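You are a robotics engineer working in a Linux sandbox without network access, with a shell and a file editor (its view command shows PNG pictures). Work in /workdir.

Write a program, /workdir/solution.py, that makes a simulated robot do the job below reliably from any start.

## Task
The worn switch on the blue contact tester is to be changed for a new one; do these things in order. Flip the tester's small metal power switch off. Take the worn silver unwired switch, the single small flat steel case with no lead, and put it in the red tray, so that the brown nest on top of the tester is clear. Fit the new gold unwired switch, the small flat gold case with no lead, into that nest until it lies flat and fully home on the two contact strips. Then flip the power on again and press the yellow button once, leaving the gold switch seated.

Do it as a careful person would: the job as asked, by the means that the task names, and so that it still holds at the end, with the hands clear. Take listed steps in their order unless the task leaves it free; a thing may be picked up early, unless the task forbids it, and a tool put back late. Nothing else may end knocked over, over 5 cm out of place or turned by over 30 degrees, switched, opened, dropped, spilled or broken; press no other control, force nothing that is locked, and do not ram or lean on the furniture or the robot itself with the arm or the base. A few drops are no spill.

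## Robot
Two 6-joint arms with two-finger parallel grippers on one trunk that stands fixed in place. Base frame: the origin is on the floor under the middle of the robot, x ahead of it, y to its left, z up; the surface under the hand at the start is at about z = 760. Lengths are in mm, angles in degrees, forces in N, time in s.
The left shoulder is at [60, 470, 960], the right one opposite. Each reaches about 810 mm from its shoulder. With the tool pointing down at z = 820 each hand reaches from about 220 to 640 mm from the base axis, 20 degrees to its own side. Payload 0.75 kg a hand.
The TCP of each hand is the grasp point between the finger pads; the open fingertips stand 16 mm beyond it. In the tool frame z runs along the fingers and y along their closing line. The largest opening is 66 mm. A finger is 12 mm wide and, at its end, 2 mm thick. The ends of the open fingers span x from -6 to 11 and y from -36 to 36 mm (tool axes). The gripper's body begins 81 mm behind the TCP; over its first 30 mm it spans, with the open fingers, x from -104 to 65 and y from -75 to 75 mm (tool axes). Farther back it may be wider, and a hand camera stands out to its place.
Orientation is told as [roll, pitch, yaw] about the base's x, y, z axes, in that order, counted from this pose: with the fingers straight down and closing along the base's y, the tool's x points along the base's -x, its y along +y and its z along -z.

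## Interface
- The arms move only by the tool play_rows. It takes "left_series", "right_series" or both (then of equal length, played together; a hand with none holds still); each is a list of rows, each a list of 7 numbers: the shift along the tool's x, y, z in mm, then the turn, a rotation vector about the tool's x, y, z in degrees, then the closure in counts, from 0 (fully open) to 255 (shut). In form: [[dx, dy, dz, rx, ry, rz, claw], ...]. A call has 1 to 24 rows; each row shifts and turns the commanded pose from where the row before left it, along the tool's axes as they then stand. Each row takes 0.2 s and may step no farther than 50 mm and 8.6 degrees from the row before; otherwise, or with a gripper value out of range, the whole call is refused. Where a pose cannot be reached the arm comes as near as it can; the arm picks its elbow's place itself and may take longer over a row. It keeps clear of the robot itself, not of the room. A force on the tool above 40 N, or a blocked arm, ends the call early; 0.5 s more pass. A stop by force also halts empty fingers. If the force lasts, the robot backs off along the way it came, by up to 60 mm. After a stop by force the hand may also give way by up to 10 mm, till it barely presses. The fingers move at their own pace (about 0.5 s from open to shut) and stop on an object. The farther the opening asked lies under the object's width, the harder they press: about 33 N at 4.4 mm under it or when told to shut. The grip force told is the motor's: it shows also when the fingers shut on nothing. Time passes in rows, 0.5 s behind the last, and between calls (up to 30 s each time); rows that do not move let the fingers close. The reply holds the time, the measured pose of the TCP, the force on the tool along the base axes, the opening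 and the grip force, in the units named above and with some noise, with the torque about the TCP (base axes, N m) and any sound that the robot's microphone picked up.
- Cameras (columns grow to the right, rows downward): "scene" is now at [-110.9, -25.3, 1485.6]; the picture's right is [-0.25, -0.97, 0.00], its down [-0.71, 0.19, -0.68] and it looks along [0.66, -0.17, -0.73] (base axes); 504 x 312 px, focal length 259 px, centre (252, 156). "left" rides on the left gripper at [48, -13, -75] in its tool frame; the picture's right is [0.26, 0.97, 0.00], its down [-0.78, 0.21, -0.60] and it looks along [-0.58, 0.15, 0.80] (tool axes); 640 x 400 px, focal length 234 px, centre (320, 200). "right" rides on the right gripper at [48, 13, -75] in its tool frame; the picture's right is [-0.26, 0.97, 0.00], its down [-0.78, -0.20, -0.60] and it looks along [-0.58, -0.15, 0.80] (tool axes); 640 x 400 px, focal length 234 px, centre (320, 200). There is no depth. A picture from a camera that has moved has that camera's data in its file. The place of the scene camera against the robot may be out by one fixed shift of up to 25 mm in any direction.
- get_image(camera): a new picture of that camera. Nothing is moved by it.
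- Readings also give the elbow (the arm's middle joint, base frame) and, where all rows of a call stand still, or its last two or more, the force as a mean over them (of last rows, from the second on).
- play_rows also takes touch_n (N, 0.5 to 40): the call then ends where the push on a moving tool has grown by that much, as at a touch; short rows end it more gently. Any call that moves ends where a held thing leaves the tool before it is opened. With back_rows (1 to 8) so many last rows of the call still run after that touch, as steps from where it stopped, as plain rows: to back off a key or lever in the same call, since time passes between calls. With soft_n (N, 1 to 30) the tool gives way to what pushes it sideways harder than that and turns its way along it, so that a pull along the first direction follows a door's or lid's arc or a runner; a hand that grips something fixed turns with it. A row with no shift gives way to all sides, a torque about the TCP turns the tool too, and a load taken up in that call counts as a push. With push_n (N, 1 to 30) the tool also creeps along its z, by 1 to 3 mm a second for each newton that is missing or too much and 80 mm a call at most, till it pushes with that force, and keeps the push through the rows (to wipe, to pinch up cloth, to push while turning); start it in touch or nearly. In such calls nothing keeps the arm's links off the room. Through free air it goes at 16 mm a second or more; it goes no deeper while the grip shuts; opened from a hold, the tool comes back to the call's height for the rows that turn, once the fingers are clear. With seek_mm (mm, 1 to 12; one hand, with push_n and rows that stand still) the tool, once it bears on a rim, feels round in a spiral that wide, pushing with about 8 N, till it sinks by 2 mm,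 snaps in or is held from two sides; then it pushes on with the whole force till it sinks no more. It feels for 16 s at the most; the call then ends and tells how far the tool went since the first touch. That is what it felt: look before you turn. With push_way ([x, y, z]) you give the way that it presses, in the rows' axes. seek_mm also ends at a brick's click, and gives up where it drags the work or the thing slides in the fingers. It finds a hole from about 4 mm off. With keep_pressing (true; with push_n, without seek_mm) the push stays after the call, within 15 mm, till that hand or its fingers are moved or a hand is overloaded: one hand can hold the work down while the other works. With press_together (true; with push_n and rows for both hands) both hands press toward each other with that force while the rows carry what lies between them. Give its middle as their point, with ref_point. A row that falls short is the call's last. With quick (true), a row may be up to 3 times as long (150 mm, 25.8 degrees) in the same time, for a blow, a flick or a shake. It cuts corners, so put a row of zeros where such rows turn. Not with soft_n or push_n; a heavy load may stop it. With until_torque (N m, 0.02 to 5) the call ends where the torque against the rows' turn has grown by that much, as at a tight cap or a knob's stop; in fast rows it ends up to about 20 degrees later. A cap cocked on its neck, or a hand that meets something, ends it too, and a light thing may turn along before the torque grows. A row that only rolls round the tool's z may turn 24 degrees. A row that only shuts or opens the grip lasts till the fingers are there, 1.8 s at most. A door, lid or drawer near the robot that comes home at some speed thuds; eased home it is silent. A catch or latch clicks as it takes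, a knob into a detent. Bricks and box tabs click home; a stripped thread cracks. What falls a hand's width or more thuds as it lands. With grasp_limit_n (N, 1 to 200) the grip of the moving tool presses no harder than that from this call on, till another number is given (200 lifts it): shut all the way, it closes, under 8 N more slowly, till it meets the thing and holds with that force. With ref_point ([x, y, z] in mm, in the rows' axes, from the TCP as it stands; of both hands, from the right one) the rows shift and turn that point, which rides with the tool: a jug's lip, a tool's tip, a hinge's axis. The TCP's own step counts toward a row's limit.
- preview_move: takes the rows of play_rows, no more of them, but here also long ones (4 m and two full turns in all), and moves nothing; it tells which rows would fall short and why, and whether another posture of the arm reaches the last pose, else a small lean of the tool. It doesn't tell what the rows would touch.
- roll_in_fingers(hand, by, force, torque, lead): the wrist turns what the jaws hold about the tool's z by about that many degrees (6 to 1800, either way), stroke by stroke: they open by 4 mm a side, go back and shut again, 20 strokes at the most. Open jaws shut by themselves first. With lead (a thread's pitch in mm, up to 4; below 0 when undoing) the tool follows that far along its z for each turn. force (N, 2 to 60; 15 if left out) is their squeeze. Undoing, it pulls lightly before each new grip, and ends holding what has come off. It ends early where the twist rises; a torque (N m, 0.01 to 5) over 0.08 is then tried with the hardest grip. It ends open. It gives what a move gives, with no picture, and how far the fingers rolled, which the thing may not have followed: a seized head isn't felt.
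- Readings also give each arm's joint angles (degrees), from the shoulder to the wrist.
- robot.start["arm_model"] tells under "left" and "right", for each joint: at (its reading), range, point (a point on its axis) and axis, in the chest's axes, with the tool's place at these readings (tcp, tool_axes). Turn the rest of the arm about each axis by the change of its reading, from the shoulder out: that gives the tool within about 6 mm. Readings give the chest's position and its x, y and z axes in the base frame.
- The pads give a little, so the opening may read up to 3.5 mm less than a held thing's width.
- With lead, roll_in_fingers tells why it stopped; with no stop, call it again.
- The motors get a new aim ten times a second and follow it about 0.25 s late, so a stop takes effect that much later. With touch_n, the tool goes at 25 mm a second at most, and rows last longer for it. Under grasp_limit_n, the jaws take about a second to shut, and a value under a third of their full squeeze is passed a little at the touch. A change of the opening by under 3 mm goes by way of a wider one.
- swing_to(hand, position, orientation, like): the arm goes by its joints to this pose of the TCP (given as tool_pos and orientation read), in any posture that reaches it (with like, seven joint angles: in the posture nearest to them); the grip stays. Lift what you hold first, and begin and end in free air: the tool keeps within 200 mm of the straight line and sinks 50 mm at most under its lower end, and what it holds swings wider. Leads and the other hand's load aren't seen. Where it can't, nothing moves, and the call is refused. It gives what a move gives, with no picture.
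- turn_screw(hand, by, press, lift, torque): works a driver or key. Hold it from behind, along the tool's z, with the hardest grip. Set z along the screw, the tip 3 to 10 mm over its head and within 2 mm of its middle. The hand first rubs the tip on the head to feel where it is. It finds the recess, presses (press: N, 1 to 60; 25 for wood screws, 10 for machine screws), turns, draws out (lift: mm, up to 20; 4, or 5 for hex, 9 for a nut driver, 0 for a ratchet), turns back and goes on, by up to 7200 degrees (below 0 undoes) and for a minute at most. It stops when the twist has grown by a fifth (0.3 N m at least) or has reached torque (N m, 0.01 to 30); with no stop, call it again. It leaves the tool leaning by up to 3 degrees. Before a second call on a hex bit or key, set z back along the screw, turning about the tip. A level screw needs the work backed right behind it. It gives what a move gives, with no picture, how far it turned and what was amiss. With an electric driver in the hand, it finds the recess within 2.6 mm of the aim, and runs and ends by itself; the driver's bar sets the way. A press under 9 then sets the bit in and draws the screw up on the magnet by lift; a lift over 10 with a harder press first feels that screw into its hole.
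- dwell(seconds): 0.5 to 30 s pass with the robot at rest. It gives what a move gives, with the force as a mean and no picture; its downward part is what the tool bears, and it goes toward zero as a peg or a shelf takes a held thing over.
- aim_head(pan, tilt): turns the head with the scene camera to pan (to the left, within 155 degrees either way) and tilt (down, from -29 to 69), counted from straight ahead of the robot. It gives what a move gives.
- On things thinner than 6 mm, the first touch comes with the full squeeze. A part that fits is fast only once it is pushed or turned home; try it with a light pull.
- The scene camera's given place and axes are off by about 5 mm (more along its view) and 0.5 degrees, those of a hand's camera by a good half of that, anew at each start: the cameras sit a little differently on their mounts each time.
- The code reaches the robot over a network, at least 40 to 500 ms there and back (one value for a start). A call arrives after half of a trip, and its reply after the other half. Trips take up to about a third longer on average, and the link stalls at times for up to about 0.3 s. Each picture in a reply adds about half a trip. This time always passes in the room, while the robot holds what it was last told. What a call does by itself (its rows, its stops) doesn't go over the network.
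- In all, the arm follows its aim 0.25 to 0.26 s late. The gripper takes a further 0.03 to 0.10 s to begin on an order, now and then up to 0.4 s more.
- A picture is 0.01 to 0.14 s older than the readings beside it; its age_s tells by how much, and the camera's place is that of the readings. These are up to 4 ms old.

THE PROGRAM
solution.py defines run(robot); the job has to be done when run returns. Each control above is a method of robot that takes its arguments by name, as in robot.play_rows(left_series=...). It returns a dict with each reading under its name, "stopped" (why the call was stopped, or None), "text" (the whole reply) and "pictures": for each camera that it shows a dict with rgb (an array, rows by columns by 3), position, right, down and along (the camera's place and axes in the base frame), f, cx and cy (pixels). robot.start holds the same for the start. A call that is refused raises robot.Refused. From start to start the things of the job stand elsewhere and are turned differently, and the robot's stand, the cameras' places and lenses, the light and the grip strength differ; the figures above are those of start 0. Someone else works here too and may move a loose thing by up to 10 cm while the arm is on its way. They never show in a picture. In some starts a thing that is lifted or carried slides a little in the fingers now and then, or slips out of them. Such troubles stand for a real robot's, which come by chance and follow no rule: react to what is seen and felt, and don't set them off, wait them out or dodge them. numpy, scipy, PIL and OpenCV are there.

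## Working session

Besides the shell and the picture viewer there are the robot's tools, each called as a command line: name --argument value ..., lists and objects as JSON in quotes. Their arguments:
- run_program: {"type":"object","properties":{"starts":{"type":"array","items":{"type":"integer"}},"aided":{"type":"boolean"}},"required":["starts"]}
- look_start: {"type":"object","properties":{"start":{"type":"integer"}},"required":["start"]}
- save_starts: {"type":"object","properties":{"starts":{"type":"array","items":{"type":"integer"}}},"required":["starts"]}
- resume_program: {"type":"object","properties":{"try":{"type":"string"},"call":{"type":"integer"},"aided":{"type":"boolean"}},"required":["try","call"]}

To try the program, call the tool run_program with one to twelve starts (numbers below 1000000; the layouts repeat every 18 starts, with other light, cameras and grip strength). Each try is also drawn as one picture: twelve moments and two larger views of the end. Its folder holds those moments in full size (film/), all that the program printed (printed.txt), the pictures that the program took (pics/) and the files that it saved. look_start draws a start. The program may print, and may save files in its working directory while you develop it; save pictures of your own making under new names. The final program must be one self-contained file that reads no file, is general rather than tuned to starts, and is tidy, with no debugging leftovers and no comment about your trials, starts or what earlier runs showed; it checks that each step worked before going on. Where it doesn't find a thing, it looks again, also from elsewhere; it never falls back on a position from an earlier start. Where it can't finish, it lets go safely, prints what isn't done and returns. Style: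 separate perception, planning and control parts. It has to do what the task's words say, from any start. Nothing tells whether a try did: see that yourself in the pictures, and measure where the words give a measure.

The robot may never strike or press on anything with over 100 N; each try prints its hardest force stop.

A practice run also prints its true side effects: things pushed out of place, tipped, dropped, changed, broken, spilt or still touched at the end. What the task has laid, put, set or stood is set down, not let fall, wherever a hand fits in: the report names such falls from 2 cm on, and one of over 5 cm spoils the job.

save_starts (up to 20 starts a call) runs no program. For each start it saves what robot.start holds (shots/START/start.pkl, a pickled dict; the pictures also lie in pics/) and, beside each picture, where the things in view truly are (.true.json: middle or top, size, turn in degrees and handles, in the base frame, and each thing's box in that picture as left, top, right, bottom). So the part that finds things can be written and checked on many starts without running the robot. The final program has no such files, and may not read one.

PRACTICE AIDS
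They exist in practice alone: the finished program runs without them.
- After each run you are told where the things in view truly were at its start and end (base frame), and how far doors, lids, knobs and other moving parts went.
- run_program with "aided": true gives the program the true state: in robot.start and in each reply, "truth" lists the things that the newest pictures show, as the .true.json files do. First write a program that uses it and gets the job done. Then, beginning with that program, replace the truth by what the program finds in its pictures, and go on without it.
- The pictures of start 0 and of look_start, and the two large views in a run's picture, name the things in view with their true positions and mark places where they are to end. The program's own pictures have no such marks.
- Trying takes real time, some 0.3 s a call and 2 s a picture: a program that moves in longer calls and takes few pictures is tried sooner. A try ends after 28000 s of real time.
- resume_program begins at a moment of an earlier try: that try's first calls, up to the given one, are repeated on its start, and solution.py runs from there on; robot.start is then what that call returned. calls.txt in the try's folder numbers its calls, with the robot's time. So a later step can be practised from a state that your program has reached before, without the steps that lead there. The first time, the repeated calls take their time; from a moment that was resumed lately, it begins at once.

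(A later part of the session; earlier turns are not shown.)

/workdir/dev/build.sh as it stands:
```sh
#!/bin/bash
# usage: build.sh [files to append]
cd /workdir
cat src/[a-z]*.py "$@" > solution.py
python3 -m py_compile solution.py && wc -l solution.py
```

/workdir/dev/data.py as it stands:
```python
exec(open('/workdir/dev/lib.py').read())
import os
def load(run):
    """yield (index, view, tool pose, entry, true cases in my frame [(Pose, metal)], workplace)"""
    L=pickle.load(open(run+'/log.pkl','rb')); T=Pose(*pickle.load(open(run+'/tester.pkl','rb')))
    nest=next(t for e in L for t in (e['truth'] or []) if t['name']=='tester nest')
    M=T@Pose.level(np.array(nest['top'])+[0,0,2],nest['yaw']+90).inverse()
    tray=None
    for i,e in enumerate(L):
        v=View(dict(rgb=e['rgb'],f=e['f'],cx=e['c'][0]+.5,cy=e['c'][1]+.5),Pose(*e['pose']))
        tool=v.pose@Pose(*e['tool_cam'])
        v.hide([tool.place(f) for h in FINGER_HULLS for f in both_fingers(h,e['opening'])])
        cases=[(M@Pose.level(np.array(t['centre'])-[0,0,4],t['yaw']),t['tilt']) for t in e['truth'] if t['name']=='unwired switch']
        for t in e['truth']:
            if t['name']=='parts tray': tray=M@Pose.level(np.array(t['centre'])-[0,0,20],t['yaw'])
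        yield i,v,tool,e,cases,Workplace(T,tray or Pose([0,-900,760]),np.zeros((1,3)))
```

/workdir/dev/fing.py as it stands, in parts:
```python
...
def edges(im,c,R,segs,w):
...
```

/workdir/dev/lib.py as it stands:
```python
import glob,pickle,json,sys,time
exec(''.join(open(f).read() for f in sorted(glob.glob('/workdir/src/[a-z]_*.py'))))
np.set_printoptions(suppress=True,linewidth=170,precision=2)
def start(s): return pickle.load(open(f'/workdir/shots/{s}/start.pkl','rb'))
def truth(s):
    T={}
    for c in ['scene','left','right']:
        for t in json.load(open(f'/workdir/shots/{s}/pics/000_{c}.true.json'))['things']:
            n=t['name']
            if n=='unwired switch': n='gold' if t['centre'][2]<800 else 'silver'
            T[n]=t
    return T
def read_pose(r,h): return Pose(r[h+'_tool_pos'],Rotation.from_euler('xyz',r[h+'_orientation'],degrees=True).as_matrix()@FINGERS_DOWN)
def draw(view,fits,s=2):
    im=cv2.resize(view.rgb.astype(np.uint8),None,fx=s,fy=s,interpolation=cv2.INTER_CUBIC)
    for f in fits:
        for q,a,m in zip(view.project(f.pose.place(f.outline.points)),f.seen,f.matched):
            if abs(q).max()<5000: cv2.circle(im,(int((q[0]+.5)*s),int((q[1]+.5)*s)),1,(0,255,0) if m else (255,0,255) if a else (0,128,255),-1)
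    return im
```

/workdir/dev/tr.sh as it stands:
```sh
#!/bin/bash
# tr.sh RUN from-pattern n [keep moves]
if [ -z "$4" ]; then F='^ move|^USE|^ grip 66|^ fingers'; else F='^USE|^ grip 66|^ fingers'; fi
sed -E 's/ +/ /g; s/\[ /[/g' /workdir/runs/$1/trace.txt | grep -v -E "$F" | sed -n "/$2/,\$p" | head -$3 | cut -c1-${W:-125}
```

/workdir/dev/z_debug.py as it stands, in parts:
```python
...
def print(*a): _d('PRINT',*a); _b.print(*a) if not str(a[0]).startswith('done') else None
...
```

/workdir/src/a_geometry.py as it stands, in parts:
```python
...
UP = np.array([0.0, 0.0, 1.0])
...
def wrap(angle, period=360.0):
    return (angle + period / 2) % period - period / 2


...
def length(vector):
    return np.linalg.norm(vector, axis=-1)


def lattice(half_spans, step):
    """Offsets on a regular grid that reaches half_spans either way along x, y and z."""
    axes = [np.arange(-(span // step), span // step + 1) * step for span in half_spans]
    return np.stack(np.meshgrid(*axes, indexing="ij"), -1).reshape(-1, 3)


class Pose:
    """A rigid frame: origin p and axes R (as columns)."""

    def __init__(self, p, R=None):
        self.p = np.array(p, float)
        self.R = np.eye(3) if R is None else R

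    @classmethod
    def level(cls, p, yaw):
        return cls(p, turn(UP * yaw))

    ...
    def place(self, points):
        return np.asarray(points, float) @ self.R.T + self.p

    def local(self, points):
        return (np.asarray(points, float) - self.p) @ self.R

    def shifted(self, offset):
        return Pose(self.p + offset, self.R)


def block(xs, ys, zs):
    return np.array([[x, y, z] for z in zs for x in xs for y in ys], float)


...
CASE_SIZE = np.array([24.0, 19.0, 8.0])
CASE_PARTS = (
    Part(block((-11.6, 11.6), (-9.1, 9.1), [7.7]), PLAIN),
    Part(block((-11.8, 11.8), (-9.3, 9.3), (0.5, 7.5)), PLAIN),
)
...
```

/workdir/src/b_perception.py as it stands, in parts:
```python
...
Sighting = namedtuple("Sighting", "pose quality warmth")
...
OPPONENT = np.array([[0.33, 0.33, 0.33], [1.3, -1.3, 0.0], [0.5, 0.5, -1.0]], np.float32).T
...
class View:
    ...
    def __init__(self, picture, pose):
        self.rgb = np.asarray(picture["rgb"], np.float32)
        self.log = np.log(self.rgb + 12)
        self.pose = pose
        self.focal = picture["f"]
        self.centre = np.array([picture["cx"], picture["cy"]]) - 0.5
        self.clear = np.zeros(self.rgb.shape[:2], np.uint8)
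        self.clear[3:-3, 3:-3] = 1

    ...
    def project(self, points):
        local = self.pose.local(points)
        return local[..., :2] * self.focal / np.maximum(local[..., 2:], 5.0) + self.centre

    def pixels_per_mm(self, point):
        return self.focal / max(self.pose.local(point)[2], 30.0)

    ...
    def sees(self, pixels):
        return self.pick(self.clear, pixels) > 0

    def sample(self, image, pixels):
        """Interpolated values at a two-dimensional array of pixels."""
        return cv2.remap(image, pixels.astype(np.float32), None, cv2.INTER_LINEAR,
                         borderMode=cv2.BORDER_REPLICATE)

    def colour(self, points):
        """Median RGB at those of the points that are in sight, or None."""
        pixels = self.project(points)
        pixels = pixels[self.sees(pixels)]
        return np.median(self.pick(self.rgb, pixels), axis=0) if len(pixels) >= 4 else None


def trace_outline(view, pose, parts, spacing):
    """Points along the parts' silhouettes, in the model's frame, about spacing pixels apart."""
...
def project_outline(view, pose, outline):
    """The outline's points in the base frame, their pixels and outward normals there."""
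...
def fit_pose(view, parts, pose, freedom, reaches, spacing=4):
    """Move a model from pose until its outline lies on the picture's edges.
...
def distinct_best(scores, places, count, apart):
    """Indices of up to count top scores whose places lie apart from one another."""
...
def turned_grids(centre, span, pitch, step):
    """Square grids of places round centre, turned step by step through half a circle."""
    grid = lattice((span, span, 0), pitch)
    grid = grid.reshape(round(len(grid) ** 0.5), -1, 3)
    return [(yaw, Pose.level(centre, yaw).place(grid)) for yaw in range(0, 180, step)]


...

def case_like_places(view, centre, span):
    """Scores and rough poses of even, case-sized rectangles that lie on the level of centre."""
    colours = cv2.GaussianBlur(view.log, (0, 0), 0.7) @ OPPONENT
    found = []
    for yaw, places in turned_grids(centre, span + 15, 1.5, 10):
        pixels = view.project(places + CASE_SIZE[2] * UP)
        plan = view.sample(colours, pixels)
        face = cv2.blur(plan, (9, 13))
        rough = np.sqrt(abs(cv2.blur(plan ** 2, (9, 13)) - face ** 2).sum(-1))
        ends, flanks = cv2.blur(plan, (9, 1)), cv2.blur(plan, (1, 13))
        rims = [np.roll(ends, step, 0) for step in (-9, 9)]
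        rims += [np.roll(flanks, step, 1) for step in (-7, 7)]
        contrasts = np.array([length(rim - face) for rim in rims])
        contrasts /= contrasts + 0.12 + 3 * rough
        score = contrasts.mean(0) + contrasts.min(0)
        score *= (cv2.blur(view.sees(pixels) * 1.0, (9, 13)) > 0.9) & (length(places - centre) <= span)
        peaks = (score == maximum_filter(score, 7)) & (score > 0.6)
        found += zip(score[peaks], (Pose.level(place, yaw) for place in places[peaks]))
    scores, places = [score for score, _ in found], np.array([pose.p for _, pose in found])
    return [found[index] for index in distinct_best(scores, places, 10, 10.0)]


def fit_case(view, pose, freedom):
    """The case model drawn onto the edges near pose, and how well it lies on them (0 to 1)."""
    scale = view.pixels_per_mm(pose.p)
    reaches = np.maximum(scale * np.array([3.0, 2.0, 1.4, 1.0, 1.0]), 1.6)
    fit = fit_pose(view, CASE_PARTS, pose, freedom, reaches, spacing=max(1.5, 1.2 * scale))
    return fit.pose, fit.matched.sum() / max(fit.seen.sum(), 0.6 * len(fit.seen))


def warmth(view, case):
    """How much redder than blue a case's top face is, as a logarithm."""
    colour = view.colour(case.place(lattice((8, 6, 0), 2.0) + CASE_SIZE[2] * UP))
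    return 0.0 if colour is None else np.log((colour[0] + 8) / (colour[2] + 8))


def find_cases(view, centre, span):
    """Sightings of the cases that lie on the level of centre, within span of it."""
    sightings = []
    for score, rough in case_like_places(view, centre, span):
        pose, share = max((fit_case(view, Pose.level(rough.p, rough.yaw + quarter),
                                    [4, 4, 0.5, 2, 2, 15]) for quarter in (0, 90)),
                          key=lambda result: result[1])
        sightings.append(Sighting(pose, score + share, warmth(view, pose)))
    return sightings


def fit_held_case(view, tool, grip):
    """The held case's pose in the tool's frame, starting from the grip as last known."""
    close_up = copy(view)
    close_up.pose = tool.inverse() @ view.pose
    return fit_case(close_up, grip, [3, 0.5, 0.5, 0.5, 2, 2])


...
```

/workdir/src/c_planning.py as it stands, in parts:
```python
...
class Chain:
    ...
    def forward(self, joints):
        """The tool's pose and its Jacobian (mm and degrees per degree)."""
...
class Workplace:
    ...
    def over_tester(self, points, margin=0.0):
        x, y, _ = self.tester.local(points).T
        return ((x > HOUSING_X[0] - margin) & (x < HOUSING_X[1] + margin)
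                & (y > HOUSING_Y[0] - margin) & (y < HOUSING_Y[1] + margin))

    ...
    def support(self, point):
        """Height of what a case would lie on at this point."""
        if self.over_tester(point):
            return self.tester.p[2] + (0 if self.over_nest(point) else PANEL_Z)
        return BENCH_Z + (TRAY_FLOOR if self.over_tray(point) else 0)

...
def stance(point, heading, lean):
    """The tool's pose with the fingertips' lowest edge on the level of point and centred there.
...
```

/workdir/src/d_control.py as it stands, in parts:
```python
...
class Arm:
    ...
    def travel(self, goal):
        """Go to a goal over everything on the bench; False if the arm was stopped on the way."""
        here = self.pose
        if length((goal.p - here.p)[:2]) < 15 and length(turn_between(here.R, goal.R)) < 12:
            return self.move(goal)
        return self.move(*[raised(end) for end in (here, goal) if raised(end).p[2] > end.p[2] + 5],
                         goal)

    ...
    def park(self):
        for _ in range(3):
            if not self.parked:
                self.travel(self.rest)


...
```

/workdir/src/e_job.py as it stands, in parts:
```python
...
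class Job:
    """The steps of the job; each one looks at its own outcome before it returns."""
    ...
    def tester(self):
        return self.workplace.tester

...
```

View /workdir/dev/a.png

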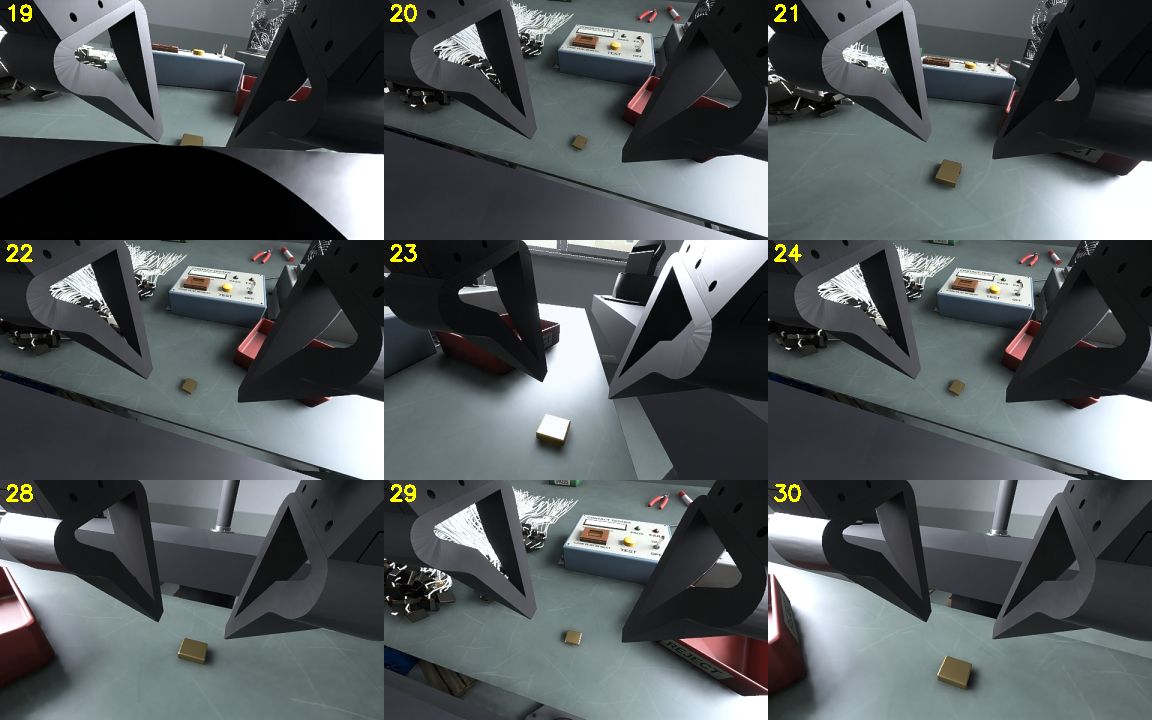

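```bash
cd /workdir; python3 - <<'E'
s=open('src/b_perception.py').read()
a=s.index('def case_like_places'); b=s.index('def fit_case(')
s=s[:a]+'''def face_scores(view, places, margin):
    """How much the picture looks like a case's top face (0 to 2) about each of a grid of places.

    The grid has a pitch of 1.5 mm, its first axis along the case.  A face is evenly coloured and
    differs from what lies margin steps beyond each of its edges.
    """
    pixels = view.project(places)
    plan = view.sample(view.colours, pixels)
    face = cv2.blur(plan, (9, 13))
    rough = np.sqrt(abs(cv2.blur(plan ** 2, (9, 13)) - face ** 2).sum(-1))
    ends, flanks = cv2.blur(plan, (9, 1)), cv2.blur(plan, (1, 13))
    rims = [np.roll(ends, way * (8 + margin), 0) for way in (-1, 1)]
    rims += [np.roll(flanks, way * (6 + margin), 1) for way in (-1, 1)]
    contrasts = np.array([length(rim - face) for rim in rims])
    contrasts /= contrasts + 0.12 + 3 * rough
    return (contrasts.mean(0) + contrasts.min(0)) * (cv2.blur(view.sees(pixels) * 1.0, (9, 13)) > 0.9)


def case_like_places(view, centre, span):
    """Rough poses of even, case-sized rectangles that lie on the level of centre."""
    scores, poses = [], []
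    for yaw, places in turned_grids(centre, span + 15, 1.5, 10):
        score = face_scores(view, places + CASE_SIZE[2] * UP, MARGIN) * (length(places - centre) <= span)
        peaks = (score == maximum_filter(score, 7)) & (score > 0.6)
        scores += list(score[peaks])
        poses += [Pose.level(place, yaw) for place in places[peaks]]
    return [poses[index] for index in distinct_best(scores, np.array([pose.p for pose in poses]), 8, 10.0)]

MARGIN=2

'''+s[b:]
a=s.index('def find_cases('); b=s.index('def fit_held_case(')
s=s[:a]+'''def sight_case(view, guess, doubt):
    """A sighting of a case near guess, whose height is known to within doubt (mm)."""
    pose, share = fit_case(view, guess, [4 + doubt, 4 + doubt, doubt, 2, 2, 15])
    places = pose.place(square_grid(15, 1.5) + CASE_SIZE[2] * UP)
    return Sighting(pose, face_scores(view, places, 1)[10, 10] + share, warmth(view, pose))


def find_cases(view, centre, span, doubt):
    """Sightings of the cases that lie on about the level of centre, within span of it."""
    return [max((sight_case(view, Pose.level(rough.p, rough.yaw + quarter), doubt) for quarter in (0, 90)),
                key=lambda sighting: sighting.quality)
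            for rough in case_like_places(view, centre, span)]


'''+s[b:]
s=s.replace('''    grid = lattice((span, span, 0), pitch)
    grid = grid.reshape(round(len(grid) ** 0.5), -1, 3)
    return [(yaw, Pose.level(centre, yaw).place(grid)) for yaw in range(0, 180, step)]''','''    grid = square_grid(span, pitch)
    return [(yaw, Pose.level(centre, yaw).place(grid)) for yaw in range(0, 180, step)]''')
s=s.replace('''        self.pose = pose
        self.focal''','''        self.colours = cv2.GaussianBlur(self.log, (0, 0), 0.7) @ OPPONENT
        self.pose = pose
        self.focal''')
open('src/b_perception.py','w').write(s)
s=open('src/a_geometry.py').read()
s=s.replace('''class Pose:''','''def square_grid(half_span, step):
    """A level lattice, kept in rows along x and columns along y."""
    offsets = lattice((half_span, half_span, 0), step)
    return offsets.reshape(round(len(offsets) ** 0.5), -1, 3)


class Pose:''')
open('src/a_geometry.py','w').write(s)
E
cat > dev/t16.py <<'E'
exec(open('/workdir/dev/data.py').read())
MARGIN=int(sys.argv[1]); DOUBT=float(sys.argv[2])
out=[]; missed=[]
for run in sys.argv[3:]:
    for i,v,tool,e,cases,W in load(run):
        for call in e['calls']:
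            c,s=call[:2]; s=max(s,40); on=c[2]>800
            if not on and W.over_tester(c,-10): continue
            labs=[]
            for x in find_cases(v,c,s,0.5 if on else DOUBT):
                if abs(W.support(x.pose.p)-c[2])>4: continue
                d=min([(length((x.pose.p-p.p)[:2]),abs(wrap(x.pose.yaw-p.yaw,180)),abs(c[2]-p.p[2])) for p,_ in cases],default=(999,0,0))
                col=v.colour(x.pose.place(lattice((8,6,0),2.0)+8*UP)); near=d[0]<(6 if on else 35) and d[2]<5
                lab='true' if near and d[1]<12 else 'yaw' if near else 'level' if d[0]<25 and d[2]>5 else 'false'
                if lab in('true','yaw') and any(l in('true','yaw') and q>x.quality and k==d[2] for l,q,k in labs): lab='false'
                labs.append((lab,x.quality,d[2])); out.append((run,i,lab,x.quality,x.warmth,col,W.tester.local(x.pose.p),s))
            for p,_ in cases:
                if abs(p.p[2]-c[2])<4 and length(p.p-c)<s-20 and v.sees(v.project(p.p[None]+8*UP))[0] and not any(l=='true' for l,_,_ in labs): missed.append((run[5:],i))
print('missed',missed)
for lab in('true','yaw','level','false'):
    o=sorted([r for r in out if r[2]==lab],key=lambda r:r[3]*(1 if lab=='true' else -1))
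    print(lab,len(o),np.percentile([r[3] for r in o],[0,5,50,95,100]) if o else '')
    for r in o[:6 if lab in('true','false') else 3]: print('  ',r[0][5:],r[1],f'q{r[3]:.2f} w{r[4]:.2f}',r[5],np.round(r[6]),r[7])
E
export OMP_NUM_THREADS=1; python3 dev/t16.py 2 5 runs/015_* > /tmp/a.txt & python3 dev/t16.py 1 5 runs/015_* > /tmp/b.txt; wait; cat /tmp/a.txt; grep -v '^  ' /tmp/b.txt
```

```text
missed [('015_start0', 16), ('015_start0', 17), ('015_start1', 26), ('015_start1', 72), ('015_start4', 23), ('015_start5', 16), ('015_start5', 18), ('015_start6', 28), ('015_start6', 29), ('015_start6', 30), ('015_start6', 31)]
true 120 [0.78 1.64 2.07 2.38 2.57]
   015_start6 19 q0.78 w-0.11 [143. 161. 160.] [-251.  -67.  -71.] 40
   015_start8 13 q1.24 w0.06 [58. 57. 54.] [-226.  -81.  -71.] 40
   015_start6 14 q1.33 w0.32 [58. 53. 40.] [-231.  -39.  -77.] 40
   015_start4 10 q1.46 w0.06 [81. 79. 76.] [13.  6. -0.] 40
   015_start0 18 q1.56 w0.10 [69. 68. 62.] [-220.  -82.  -72.] 40
   015_start4 37 q1.62 w0.56 [127. 107.  69.] [ 1. -2.  0.] 40
yaw 12 [0.88 0.98 1.44 1.89 1.93]
   015_start6 28 q1.93 w0.48 [89. 79. 52.] [-191.  -12.  -76.] 40
   015_start5 16 q1.85 w0.53 [222. 196. 128.] [-161.  -25.  -88.] 40
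   015_start6 31 q1.53 w0.49 [105.  93.  61.] [-219.  -17.  -69.] 130
level 12 [0.37 0.53 0.89 1.33 1.48]
   015_start6 6 q1.48 w-0.03 [81. 85. 84.] [25.  8. -9.] 130
   015_start0 9 q1.20 w0.18 [129. 126. 106.] [ -0. -38.  -9.] 40
   015_start6 8 q1.18 w-0.01 [89. 91. 90.] [24. 11. -9.] 40
false 751 [0.24 0.62 0.99 1.28 2.14]
   015_start8 11 q2.14 w0.00 [127. 133. 127.] [-242.  -75.  -71.] 130
   015_start5 11 q1.77 w0.58 [17. 12.  6.] [ 85. 194. -72.] 130
   015_start5 13 q1.76 w-0.01 [248. 250. 250.] [ 16. 172. -75.] 130
   015_start0 14 q1.63 w0.69 [24. 10.  8.] [-243. -189.  -70.] 130
   015_start5 12 q1.52 w0.57 [15. 10.  5.] [ 76. 194. -71.] 40
   015_start6 20 q1.51 w0.66 [27. 11. 10.] [-175. -128.  -72.] 130
missed [('015_start5', 16), ('015_start5', 18), ('015_start6', 28), ('015_start6', 30), ('015_start6', 31)]
true 126 [0.78 1.65 2.07 2.38 2.57]
yaw 6 [1.13 1.22 1.52 1.96 1.99]
level 9 [0.34 0.53 0.95 1.37 1.48]
false 694 [0.1  0.69 1.04 1.32 2.14]
```

```bash
cd /workdir; cat > dev/t17.py <<'E'
exec(open('/workdir/dev/data.py').read())
MARGIN=1
ims=[]
for spec in sys.argv[1:]:
    run,idx=spec.split(':'); idx=[int(a) for a in idx.split(',')]
    for i,v,tool,e,cases,W in load('runs/'+run):
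        if i not in idx: continue
        c,s=e['calls'][0][:2]; p=min(cases,key=lambda q:length(q[0].p-c))[0]; c=np.r_[c[:2],W.support(p.p)]
        x=max(find_cases(v,c,max(s,40),5 if c[2]<800 else .5),key=lambda x:x.quality-length(x.pose.p-p.p)/50)
        px=v.project(x.pose.p+4*UP); h=30*v.pixels_per_mm(x.pose.p); k=160/h; M=np.array([[-k,0,160+k*px[0]],[0,-k,160+k*px[1]]])
        im=cv2.warpAffine(v.rgb.astype(np.uint8)[:,:,::-1].copy(),M,(320,320),flags=cv2.INTER_CUBIC)
        for q in v.project(x.pose.place(block((-12,12),(-9.5,9.5),(0,8)))): cv2.circle(im,tuple(int(a) for a in M@np.r_[q,1]),2,(255,0,255),-1)
        cv2.putText(im,f'{run[4:]} {i} q{x.quality:.2f} dy{wrap(x.pose.yaw-p.yaw,180):.0f} z{x.pose.p[2]-c[2]:.0f}',(3,14),0,0.5,(0,255,255),1); ims.append(im)
while len(ims)%4: ims.append(ims[0]*0)
cv2.imwrite('dev/a.png',np.vstack([np.hstack(ims[i:i+4]) for i in range(0,len(ims),4)]))
E
python3 dev/t17.py 015_start5:16,18 015_start6:14,28,30,31 015_start4:10 015_start8:13;  W=90 dev/tr.sh 015_start5 'LOCATE gold' 75 | grep -v 'cases 8'
```

```text
LOCATE gold
 look#11 l tip[9.8 195.2 39.4] h-0 l2 w65.8
 cases 760 | [43.2 154.5 -72. ] y80.2 t0.1 q1.92 w0.14 | [85. 194.2 -72. ] y107.2 t0.3 q1.
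PLAN 60 ('left', 20, 0) direct
PICK
 STOP stopped in row 13 (left hand): the force on the tool passed its limit at 45 N (the r
 grip 48 l tip[92.3 190.7 -12.7] h21 l2 w47.9
 look#12 l tip[92.1 190.3 -13.2] h21 l2 w47.9
 cases 760 | [76.5 194.8 -72. ] y97.1 t0.2 q1.41 w0.53 | [87. 185.1 -72. ] y157.5 t0.1 q1.
PRINT gold switch: the case is no longer there; looking again
LET_GO
 grip 58 l tip[92.7 189. -12.7] h21 l2 w57.6
LOCATE gold
 look#13 l tip[42.1 183.2 46. ] h0 l0 w65.8
 cases 760 | [16.3 170.9 -72. ] y157.2 t0.1 q1.84 w-0.01 | [38.6 155.9 -72. ] y72.4 t0.1 q
 look#14 l tip[-203.8 -54.7 43.7] h30 l1 w65.8
 cases 760 | [-157.8 -17.6 -72. ] y88.3 t0.3 q2.09 w0.57 | [-123.2 -142. -72. ] y157.6 t0.
PLAN 18 ('left', -88, 0) direct
PICK
 grip 48 l tip[-160.3 -17.5 -46.6] h-88 l0 w47.9
 look#15 l tip[-160. -17.5 -46.7] h-88 l0 w47.9
 cases 760 | [-163. -21.7 -71.9] y90.0 t1.1 q1.85 w0.46 | [-181.9 -29.3 -72. ] y89.5 t1.6 
 touch True
 correct [0. 0. -1.3] [0. 0. 0.]
 look#16 l tip[-164.5 -21.9 -72.3] h-86 l0 w47.2
 cases 760 | [-162.4 -16. -72. ] y89.8 t1.8 q1.61 w0.55 | [-179.4 -20.5 -72.1] y79.6 t0.3 
 touch True
 correct [0. 0. 0.] [0. 0. 0.]
 look#17 l tip[-161.3 -15.4 -72.1] h-87 l0 w47.9
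 cases 760 | [-162.4 -21. -71.9] y90.2 t2.6 q1.80 w0.01 | [-162.5 -1.1 -72.2] y-0.9 t1.4 q
 touch True
 correct [0. 0. -0.1] [0. 0. 0.]
 look#18 l tip[-161.7 -21.2 -72.2] h-86 l0 w47.4
 cases 760 | [-160.4 -17.2 -72.2] y0.1 t3.1 q1.53 w0.54 | [-147.3 -21.4 -72. ] y87.8 t0.5 
PRINT gold switch: the case has been turned; looking again
LET_GO
 grip 57 l tip[-163.7 -22.2 -72. ] h-86 l0 w55.9
LOCATE gold
 look#19 l tip[-213. -30.8 45.1] h-0 l1 w66.0
 cases 760 | [-159.6 -18.7 -72. ] y88.6 t0.6 q2.18 w0.57 | [-170.1 -141.8 -72. ] y121.9 t0
PLAN 23 ('left', -178, 0) direct
PICK
 grip 48 l tip[-159. -19.1 -41.1] h-178 l0 w48.0
 look#20 l tip[-158.4 -19.3 -41.3] h-178 l0 w48.0
 cases 760 | [-160.6 -15.4 -71.9] y89.3 t1.7 q1.74 w0.59 | [-165.1 -40.4 -72. ] y126.7 t0.
 touch True
 correct [0. 0. -0.3] [0. 0. 0.]
 look#21 l tip[-160.4 -14.8 -72.5] h-177 l0 w48.3
 cases 760 | [-159.5 -16.7 -71.8] y90.0 t0.3 q1.67 w0.63
 grip 0 l tip[-159.8 -17.5 -67.5] h-176 l1 w22.8
SEAT
 STOP stopped in row 20 (left hand): the held thing left the tool; the commanded pose is n
 SOUND [('heard', 'thud')]
PRINT gold switch: the case slipped from the fingers; looking again
LET_GO
 grip 30 l tip[-93.9 -6.4 38. ] h-98 l1 w30.0
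LOCATE gold
 look#22 l tip[-145.1 -17.1 43.4] h-0 l0 w66.0
 cases 760 | [-172.5 -41.1 -72. ] y3.3 t0.9 q1.69 w0.54 | [-65.1 -79.4 -72. ] y68.6 t0.1 q
PLAN 19 ('left', 97, 0) direct
PICK
 grip 48 l tip[-173.6 -41.7 -42.3] h97 l0 w48.0
 look#23 l tip[-173.6 -42.2 -42.6] h97 l0 w48.0
 cases 760 | [-170.4 -35.1 -71.9] y3.3 t0.9 q1.90 w0.61 | [-195.6 -34.8 -72. ] y140.7 t0.2
 touch True
 correct [0. 0. 0.4] [0. 0. 0.]
 look#24 l tip[-170.9 -34.8 -72.3] h97 l0 w47.2
 cases 760 | [-169.7 -36. -72.1] y2.9 t0.5 q2.09 w0.59
 grip 0 l tip[-169.4 -36.9 -66.8] h96 l1 w22.8
```

View /workdir/dev/a.png

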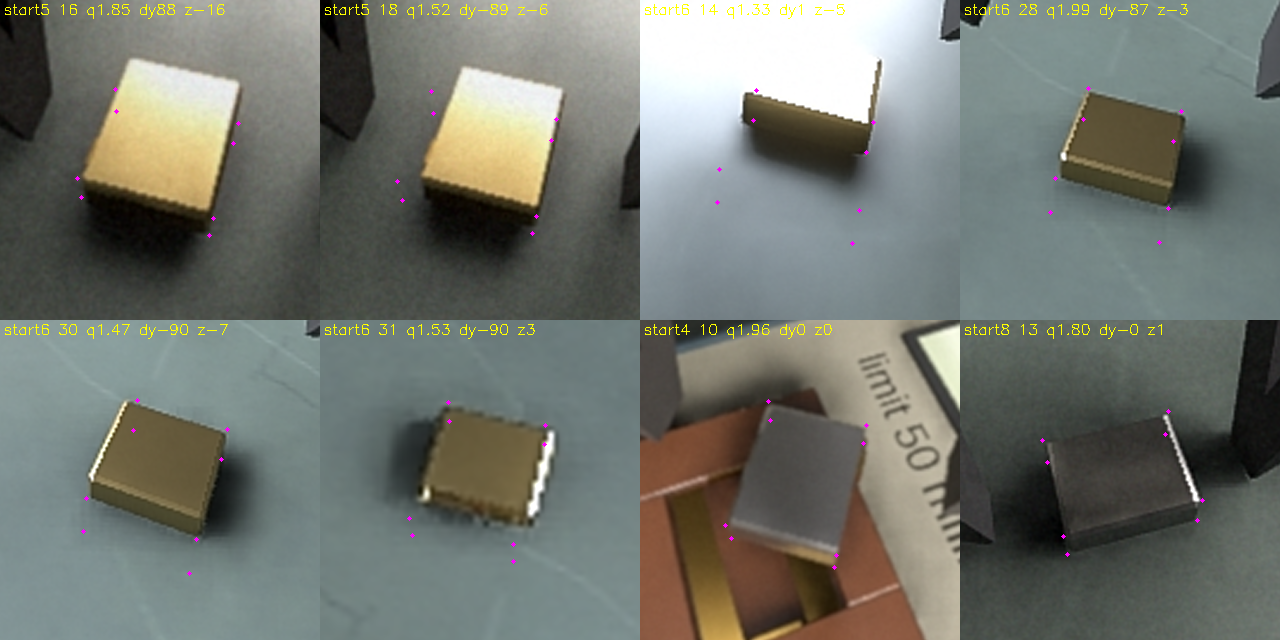

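```bash
cd /workdir; cat > dev/t18.py <<'E'
exec(open('/workdir/dev/data.py').read())
# cache fitted hypotheses (both quarters) with labels
MARGIN=1; out=[]
for run in sys.argv[2:]:
    for i,v,tool,e,cases,W in load(run):
        H=[]
        for call in e['calls']:
            c,s=call[:2]; s=max(s,40); on=c[2]>800
            if not on and W.over_tester(c,-10): continue
            for rough in case_like_places(v,c,s):
                for q in(0,90):
                    dz=.5 if on else 4
                    pose,share=fit_case(v,Pose.level(rough.p,rough.yaw+q),[4+dz,4+dz,dz,2,2,15])
                    if abs(W.support(pose.p)-c[2])>4: continue
                    d=min([(length((pose.p-p.p)[:2]),abs(wrap(pose.yaw-p.yaw,180)),abs(c[2]-p.p[2])) for p,_ in cases],default=(999,0,0))
                    near=d[0]<(6 if on else 35) and d[2]<5
                    H.append(((pose.p,pose.R),share,'true' if near and d[1]<12 else 'yaw' if near else 'level' if d[0]<25 and d[2]>5 else 'false',W.tester.local(pose.p)))
        if H: out.append((run,i,H))
pickle.dump(out,open(sys.argv[1],'wb'))
E
export OMP_NUM_THREADS=1; python3 dev/t18.py /tmp/h1.pkl runs/015_start{0,1} & python3 dev/t18.py /tmp/h2.pkl runs/015_start{4,5,6,8}; wait
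cat > dev/t19.py <<'E'
exec(open('/workdir/dev/data.py').read())
def edge_support(view, pose, k):
    outline = trace_outline(view, pose, CASE_PARTS, 1.5)
    _, pixels, normals = project_outline(view, pose, outline)
    steps = np.arange(-5, 5.1, 1.0)
    profiles = view.sample(view.colours, pixels[:, None] + steps[:, None] * normals[:, None])
    profiles = gaussian_filter1d(profiles, 1.5, axis=0)
    slope = length(np.diff(profiles, axis=1))
    sharp = slope[:, 3:7].max(1) - np.minimum(slope[:, :2].mean(1), slope[:, -2:].mean(1))
    ev = np.where(view.sees(pixels), np.clip(sharp / k, 0, 1), 0.3)
    sides = np.bincount(outline.sides, ev) / np.bincount(outline.sides)
    big = np.bincount(outline.sides) >= 0.4*np.bincount(outline.sides).max()
    return ev.mean(), sides[big].min()
def inner(view,pose):
    plan=view.sample(view.colours,view.project(pose.place(square_grid(9,1.5)[:,2:-2]+8*UP)))
    r=plan-cv2.blur(plan,(3,3)); return np.sqrt((r[1:-1,1:-1]**2).sum(-1).mean())
D={}
for f in glob.glob('/tmp/h?.pkl'):
    for run,i,H in pickle.load(open(f,'rb')): D.setdefault(run,{})[i]=H
rows=[]
for run in D:
    for i,v,tool,e,cases,W in load(run):
        for (p,R),share,lab,loc in D[run].get(i,[]):
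            pose=Pose(p,R); places=pose.place(square_grid(15,1.5)+8*UP)
            col=v.colour(pose.place(lattice((8,6,0),2.0)+8*UP))
            rows.append(dict(run=run[5:],i=i,lab=lab,loc=loc,col=col,share=share,face=face_scores(v,places,1)[10,10],inner=inner(v,pose),**{f'{n}{k}':x for k in(2,4,8) for n,x in zip(('m','lo'),edge_support(v,pose,k/100))}))
pickle.dump(rows,open('/tmp/rows.pkl','wb'))
E
python3 dev/t19.py
cat > dev/t20.py <<'E'
import pickle,numpy as np,sys
np.set_printoptions(suppress=True,precision=2)
rows=pickle.load(open('/tmp/rows.pkl','rb')); V={}
for r in rows: V.setdefault((r['run'],r['i']),[]).append(r)
def ev(expr,show=0):
    T=[];F=[];wrong=[]
    for k,R in V.items():
        for r in R: r['q']=eval(expr,{'np':np},r)
        t=[r for r in R if r['lab']=='true']; y=[r for r in R if r['lab']in('yaw','level')]
        if t:
            b=max(t,key=lambda r:r['q']); T.append(b)
            if y: wrong.append((b['q']-max(r['q'] for r in y),k))
        F+=[r for r in R if r['lab']=='false' and k!=('015_start8',11)]
    T.sort(key=lambda r:r['q']); F.sort(key=lambda r:-r['q']); wrong.sort()
    print(expr,'| true',np.percentile([r['q'] for r in T],[1,3,10,50]),'false',np.array([F[j]['q'] for j in(0,3,10,30)]),'margin',np.array([wrong[j][0] for j in(0,2,5,10)]))
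    if show:
        for r in T[:show]+F[:show]: print('  ',r['lab'],r['run'][4:],r['i'],f"{r['q']:.2f}",r['col'],np.round(r['loc']),*[f"{k}{r[k]:.2f}" for k in('share','face','m4','lo4')],f"{r['inner']:.3f}")
        print(wrong[:5])
if __name__=='__main__':
    for e in sys.argv[2:]: ev(e,int(sys.argv[1]))
E
python3 dev/t20.py 0 'share+face' 'm2+lo2' 'm4+lo4' 'm8+lo8' 'm4+lo4+face' 'share+m4+lo4+face' 'share+m4+lo4-10*inner' 'share+m4+lo4-20*inner' 'share+m4+lo4+face/2-10*inner' 'share+m2+lo2+face/2-10*inner' '2*share+lo2+face/2-10*inner'
```

```text
share+face | true [1.02 1.34 1.65 2.03] false [1.76 1.59 1.42 1.33] margin [-0.62 -0.44 -0.12  0.37]
m2+lo2 | true [0.83 0.9  1.37 2.  ] false [1.98 1.91 1.83 1.74] margin [-0.64 -0.55 -0.26 -0.05]
m4+lo4 | true [0.65 0.89 1.17 1.98] false [1.93 1.87 1.74 1.61] margin [-0.58 -0.55 -0.15 -0.03]
m8+lo8 | true [0.53 0.76 1.02 1.85] false [1.8  1.69 1.58 1.46] margin [-0.43 -0.33 -0.17  0.03]
m4+lo4+face | true [1.42 1.59 2.16 3.16] false [2.93 2.63 2.52 2.37] margin [-0.81 -0.66 -0.43  0.39]
share+m4+lo4+face | true [1.98 2.18 3.   3.92] false [3.63 3.12 2.92 2.73] margin [-0.73 -0.58 -0.55  0.43]
share+m4+lo4-10*inner | true [0.47 0.62 1.7  2.63] false [2.32 2.06 1.95 1.83] margin [-0.82 -0.51 -0.36  0.22]
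share+m4+lo4-20*inner | true [-0.29  0.27  1.63  2.5 ] false [2.28 2.01 1.86 1.73] margin [-1.49 -0.51 -0.27  0.22]
share+m4+lo4+face/2-10*inner | true [0.78 1.06 2.28 3.21] false [2.7  2.47 2.35 2.19] margin [-1.1  -0.65 -0.31  0.34]
share+m2+lo2+face/2-10*inner | true [0.96 1.32 2.28 3.26] false [2.79 2.6  2.45 2.3 ] margin [-1.02 -0.73 -0.23  0.3 ]
2*share+lo2+face/2-10*inner | true [0.84 1.14 2.27 3.09] false [2.32 2.27 2.01 1.86] margin [-1.01 -0.54 -0.23  0.43]
```

```bash
cd /workdir; sed -i "s/rows.append(dict(run=run\[5:\],/rows.append(dict(pose=(p,R),run=run[5:],/" dev/t19.py; python3 dev/t19.py; cat > dev/t21.py <<'E'
exec(open('/workdir/dev/data.py').read())
rows=pickle.load(open('/tmp/rows.pkl','rb')); V={}
for r in rows: r['q']=eval(sys.argv[1],{},r); V.setdefault((r['run'],r['i']),[]).append(r)
bad=[]
for k,R in V.items():
    t=[r for r in R if r['lab']=='true']; y=[r for r in R if r['lab'] in('yaw','level')]
    if t or any(r['lab']=='yaw' for r in y):
        b=max(t,key=lambda r:r['q']) if t else None; w=max(y,key=lambda r:r['q']) if y else None
        bad.append((min((b['q'] if b else 0)-(w['q'] if w else 0),(b['q'] if b else 0)-float(sys.argv[2])),k,b,w))
bad.sort(key=lambda x:x[0]); bad=bad[:15]; ims=[]
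for run in sorted({k[0] for _,k,_,_ in bad}):
    for i,v,tool,e,cases,W in load('runs/'+run):
        for _,k,b,w in bad:
            if k!=(run,i): continue
            p0=Pose(*(b or w)['pose']); px=v.project(p0.p+4*UP); h=30*v.pixels_per_mm(p0.p); s=130/h; M=np.array([[-s,0,130+s*px[0]],[0,-s,130+s*px[1]]])
            im=cv2.warpAffine(v.rgb.astype(np.uint8)[:,:,::-1].copy(),M,(260,260),flags=cv2.INTER_CUBIC)
            for r,c in((b,(0,255,0)),(w,(255,0,255))):
                if r:
                    for q in v.project(Pose(*r['pose']).place(block((-12,12),(-9.5,9.5),(0,8)))): cv2.circle(im,tuple(int(a) for a in M@np.r_[q,1]),2,c,-1)
            cv2.putText(im,f"{run[4:]} {i} {b and round(b['q'],2)} {w and round(w['q'],2)}",(3,14),0,0.5,(0,255,255),1); ims.append(im)
while len(ims)%5: ims.append(ims[0]*0)
cv2.imwrite('dev/a.png',np.vstack([np.hstack(ims[i:i+5]) for i in range(0,len(ims),5)]))
E
python3 dev/t21.py 'share+m4+lo4+face/2-10*inner' 2.4
```

```text
(no output)
```

View /workdir/dev/a.png

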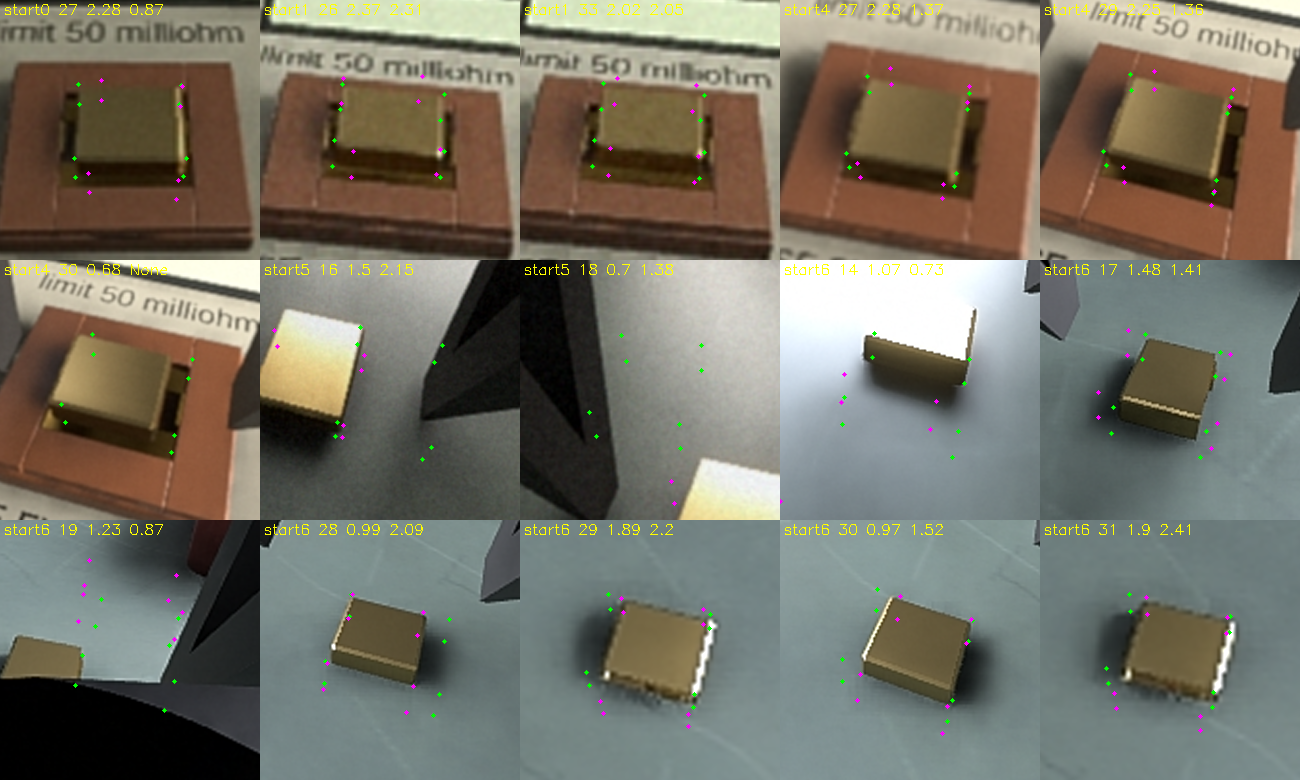

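```bash
cd /workdir; python3 - <<'E'
s=open('src/b_perception.py').read()
a=s.index('def face_scores'); b=s.index('def fit_held_case(')
s=s[:a]+'''def case_like_places(view, centre, span):
    """Rough poses of smooth, sharply bounded, case-sized rectangles on the level of centre."""
    scores, poses = [], []
    for yaw, places in turned_grids(centre, span + 15, 1.5, 10):
        pixels = view.project(places + CASE_SIZE[2] * UP)
        plan = view.sample(view.detail, pixels)
        rough = np.sqrt(cv2.blur((plan ** 2).sum(-1), (7, 11)))
        contrasts = []
        for axis, window, half in ((0, (11, 1), 8), (1, (1, 15), 6)):
            strips = cv2.blur(plan, window)
            steps = length(np.roll(strips, 1, axis) - np.roll(strips, -1, axis))
            contrasts += [np.roll(steps, way * half, axis) for way in (-1, 1)]
        contrasts = np.array(contrasts) / (np.array(contrasts) + 0.04 + 3 * rough)
        score = contrasts.mean(0) + contrasts.min(0)
        score *= (cv2.blur(view.sees(pixels) * 1.0, (9, 13)) > 0.9) & (length(places - centre) <= span)
        peaks = (score == maximum_filter(score, 7)) & (score > 0.3)
        scores += list(score[peaks])
        poses += [Pose.level(place, yaw) for place in places[peaks]]
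    return [poses[index] for index in distinct_best(scores, np.array([pose.p for pose in poses]), 6, 10.0)]


def case_evidence(view, pose, offsets):
    """How well sharp edges bear out a case at each of these offsets from pose, from 0 to 2."""
    outline = trace_outline(view, pose, CASE_PARTS, 2.5 * view.pixels_per_mm(pose.p))
    points, _, normals = project_outline(view, pose, outline)
    pixels = view.project(points + offsets[:, None])
    steps = view.sample(view.detail, pixels + 1.5 * normals) - view.sample(view.detail, pixels - 1.5 * normals)
    face = pose.place(lattice((9, 6, 0), 3.0) + CASE_SIZE[2] * UP)
    rough = length(view.sample(view.detail, view.project(face + offsets[:, None]))).mean(1, keepdims=True)
    evidence = np.where(view.sees(pixels), length(steps) / (length(steps) + K0 + K1 * rough), 0.3)
    counts = np.bincount(outline.sides)
    sides = [evidence[:, outline.sides == side].mean(1) for side in np.flatnonzero(counts >= 4)]
    return evidence.mean(1) + np.min(sides, axis=0)

K0,K1=0.05,2

def fit_case(view, pose, freedom):
    """The case model drawn onto the edges near pose, and how well it lies on them (0 to 1)."""
    scale = view.pixels_per_mm(pose.p)
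    reaches = np.maximum(scale * np.array([1.6, 1.2, 1.0]), 1.6)
    fit = fit_pose(view, CASE_PARTS, pose, freedom, reaches, spacing=max(1.5, 1.2 * scale))
    return fit.pose, fit.matched.sum() / max(fit.seen.sum(), 0.6 * len(fit.seen))


def warmth(view, case):
    """How much redder than blue a case's top face is, as a logarithm."""
    colour = view.colour(case.place(lattice((8, 6, 0), 2.0) + CASE_SIZE[2] * UP))
    return 0.0 if colour is None else np.log((colour[0] + 8) / (colour[2] + 8))


def sight_case(view, guess, doubt):
    """A sighting of the case near guess, whose height is known to within doubt (mm)."""
    ray = (guess.p - view.pose.p) / (guess.p - view.pose.p)[2]
    offsets = np.vstack([lattice((5, 5, 0), 1.0) + rise * ray for rise in lattice((0, 0, doubt), 5.0)[:, 2]])
    starts = []
    for yaw in guess.yaw + np.array([-4, 4]):
        scores = case_evidence(view, Pose.level(guess.p, yaw), offsets) - 0.005 * abs(offsets[:, 2])
        starts.append((scores.max(), Pose.level(guess.p + offsets[scores.argmax()], yaw)))
    score, start = max(starts, key=lambda scored: scored[0])
    pose, share = fit_case(view, start, [3, 3, 0.5 + doubt / 5, 2, 2, 8])
    score = max(score, case_evidence(view, pose, lattice((0.5, 0.5, 0), 0.5)).max())
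    return Sighting(pose, score + share, warmth(view, pose))


def find_cases(view, centre, span, doubt):
    """Sightings of the cases that lie on about the level of centre, within span of it."""
    return [max((sight_case(view, Pose.level(rough.p, rough.yaw + quarter), doubt) for quarter in (0, 90)),
                key=lambda sighting: sighting.quality)
            for rough in case_like_places(view, centre, span)]


'''+s[b:]
s=s.replace('''        self.colours = cv2.GaussianBlur(self.log, (0, 0), 0.7) @ OPPONENT
''','''        fine, coarse = (cv2.GaussianBlur(self.log, (0, 0), sigma) for sigma in (0.7, 2.5))
        self.detail = (fine - coarse) @ OPPONENT
''')
open('src/b_perception.py','w').write(s)
s=open('dev/t16.py').read()
s=s.replace("MARGIN=int(sys.argv[1]); DOUBT=float(sys.argv[2])","exec(sys.argv[1]); DOUBT=float(sys.argv[2])").replace("0.5 if on else DOUBT","0 if on else DOUBT").replace("if abs(W.support(x.pose.p)-c[2])>4: continue","if abs(W.support(x.pose.p)-c[2])>4 or (run[-10:],i) in SKIP: continue").replace("out=[]; missed","SKIP={('015_start8',11),('015_start6',19)}\nout=[]; missed")
open('dev/t16.py','w').write(s)
E
export OMP_NUM_THREADS=1; python3 dev/t16.py pass 15 runs/015_* > /tmp/a.txt & time python3 dev/t16.py 'K0,K1=0.1,1' 15 runs/015_* > /tmp/b.txt; wait; cat /tmp/a.txt; grep -v '^  ' /tmp/b.txt
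```

```text
missed [('015_start1', 67), ('015_start8', 11)]
true 127 [1.04 1.74 2.07 2.34 2.45]
   015_start6 14 q1.04 w0.00 [255. 255. 255.] [-232.  -51.  -72.] 40
   015_start0 6 q1.40 w0.09 [104. 102.  94.] [  2. -17.  -0.] 130
   015_start0 20 q1.71 w0.11 [120. 116. 107.] [-167. -259.  -67.] 130
   015_start6 21 q1.71 w0.48 [100.  88.  59.] [-240.  -50.  -88.] 40
   015_start0 16 q1.72 w0.09 [72. 71. 65.] [-220.  -80.  -75.] 40
   015_start0 18 q1.74 w0.10 [69. 68. 62.] [-220.  -80.  -75.] 40
yaw 2 [0.51 0.57 1.07 1.57 1.62]
   015_start1 67 q1.62 w0.00 [255. 255. 255.] [-1.  3. -0.] 40
   015_start6 14 q0.51 w-0.10 [179. 190. 198.] [-255.  -54.  -73.] 40
level 6 [0.72 0.73 0.83 1.55 1.58]
   015_start6 6 q1.58 w-0.03 [81. 85. 84.] [27.  8. -9.] 130
   015_start6 8 q1.46 w-0.02 [88. 91. 90.] [25.  8. -9.] 40
   015_start0 10 q0.87 w0.18 [128. 125. 106.] [  1. -39.  -9.] 40
false 609 [0.18 0.5  0.99 1.4  2.02]
   015_start0 14 q2.02 w0.48 [145. 133.  87.] [-168.  -35.  -81.] 130
   015_start5 11 q1.79 w0.11 [30. 30. 26.] [ 43. 154. -72.] 130
   015_start0 12 q1.73 w0.91 [44. 32. 13.] [-1.  6. -0.] 40
   015_start5 10 q1.68 w1.20 [45. 11.  8.] [-151. -312.  -68.] 130
   015_start5 13 q1.68 w0.15 [34. 32. 28.] [ 39. 156. -72.] 130
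   015_start5 11 q1.67 w0.20 [31. 29. 24.] [ 11. 156. -71.] 130
missed [('015_start8', 11)]
true 128 [0.95 1.64 1.99 2.24 2.36]
yaw 1 [0.43 0.43 0.43 0.43 0.43]
level 6 [0.68 0.69 0.72 1.51 1.58]
false 608 [0.13 0.43 0.92 1.4  2.08]
real	1m2.423s
user	2m1.091s
sys	0m0.327s
```

```bash
cd /workdir; sed -i 's/^K0,K1=0.05,2$//; s/(length(steps) + K0 + K1 \* rough)/(length(steps) + 0.1 + rough)/' src/b_perception.py; cat > dev/expF.py <<'E'

def run(robot):
    job = Job(robot); arm = job.arms[0]
    for a in job.arms: a.park()
    arm.travel(stance(np.array([330, 150, 900.0]), 0, 0))
    out = []; shown = set()
    here = arm.chain.forward(arm.aim)[0]
    def ok(pose):
        rows = []; a = here
        for b in (pose.shifted(100 * UP), pose):
            rows.append([*map(float, (b.p - a.p) @ a.R), *map(float, Rotation.from_matrix(a.R.T @ b.R).as_rotvec(degrees=True)), 0]); a = b
        r = robot.preview_move(left_series=rows)
        t = r['text']; key = t[:25]
        if key not in shown and len(shown) < 3: shown.add(key); _b.print(t[:500])
        out.append((pose.p, pose.R, t)); return t
    for y, heading, lean in product((0, 200), (-90, -45, 0, 45, 90), (0, 16, 32)):
        for x in range(180, 341, 20):
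            ok(stance(np.array([x, y, 760.0]), heading, lean))
    _pk.dump(out, open('R.pkl', 'wb'))
E
dev/build.sh dev/z_debug.py dev/expF.py
```

```text
1499 solution.py
```

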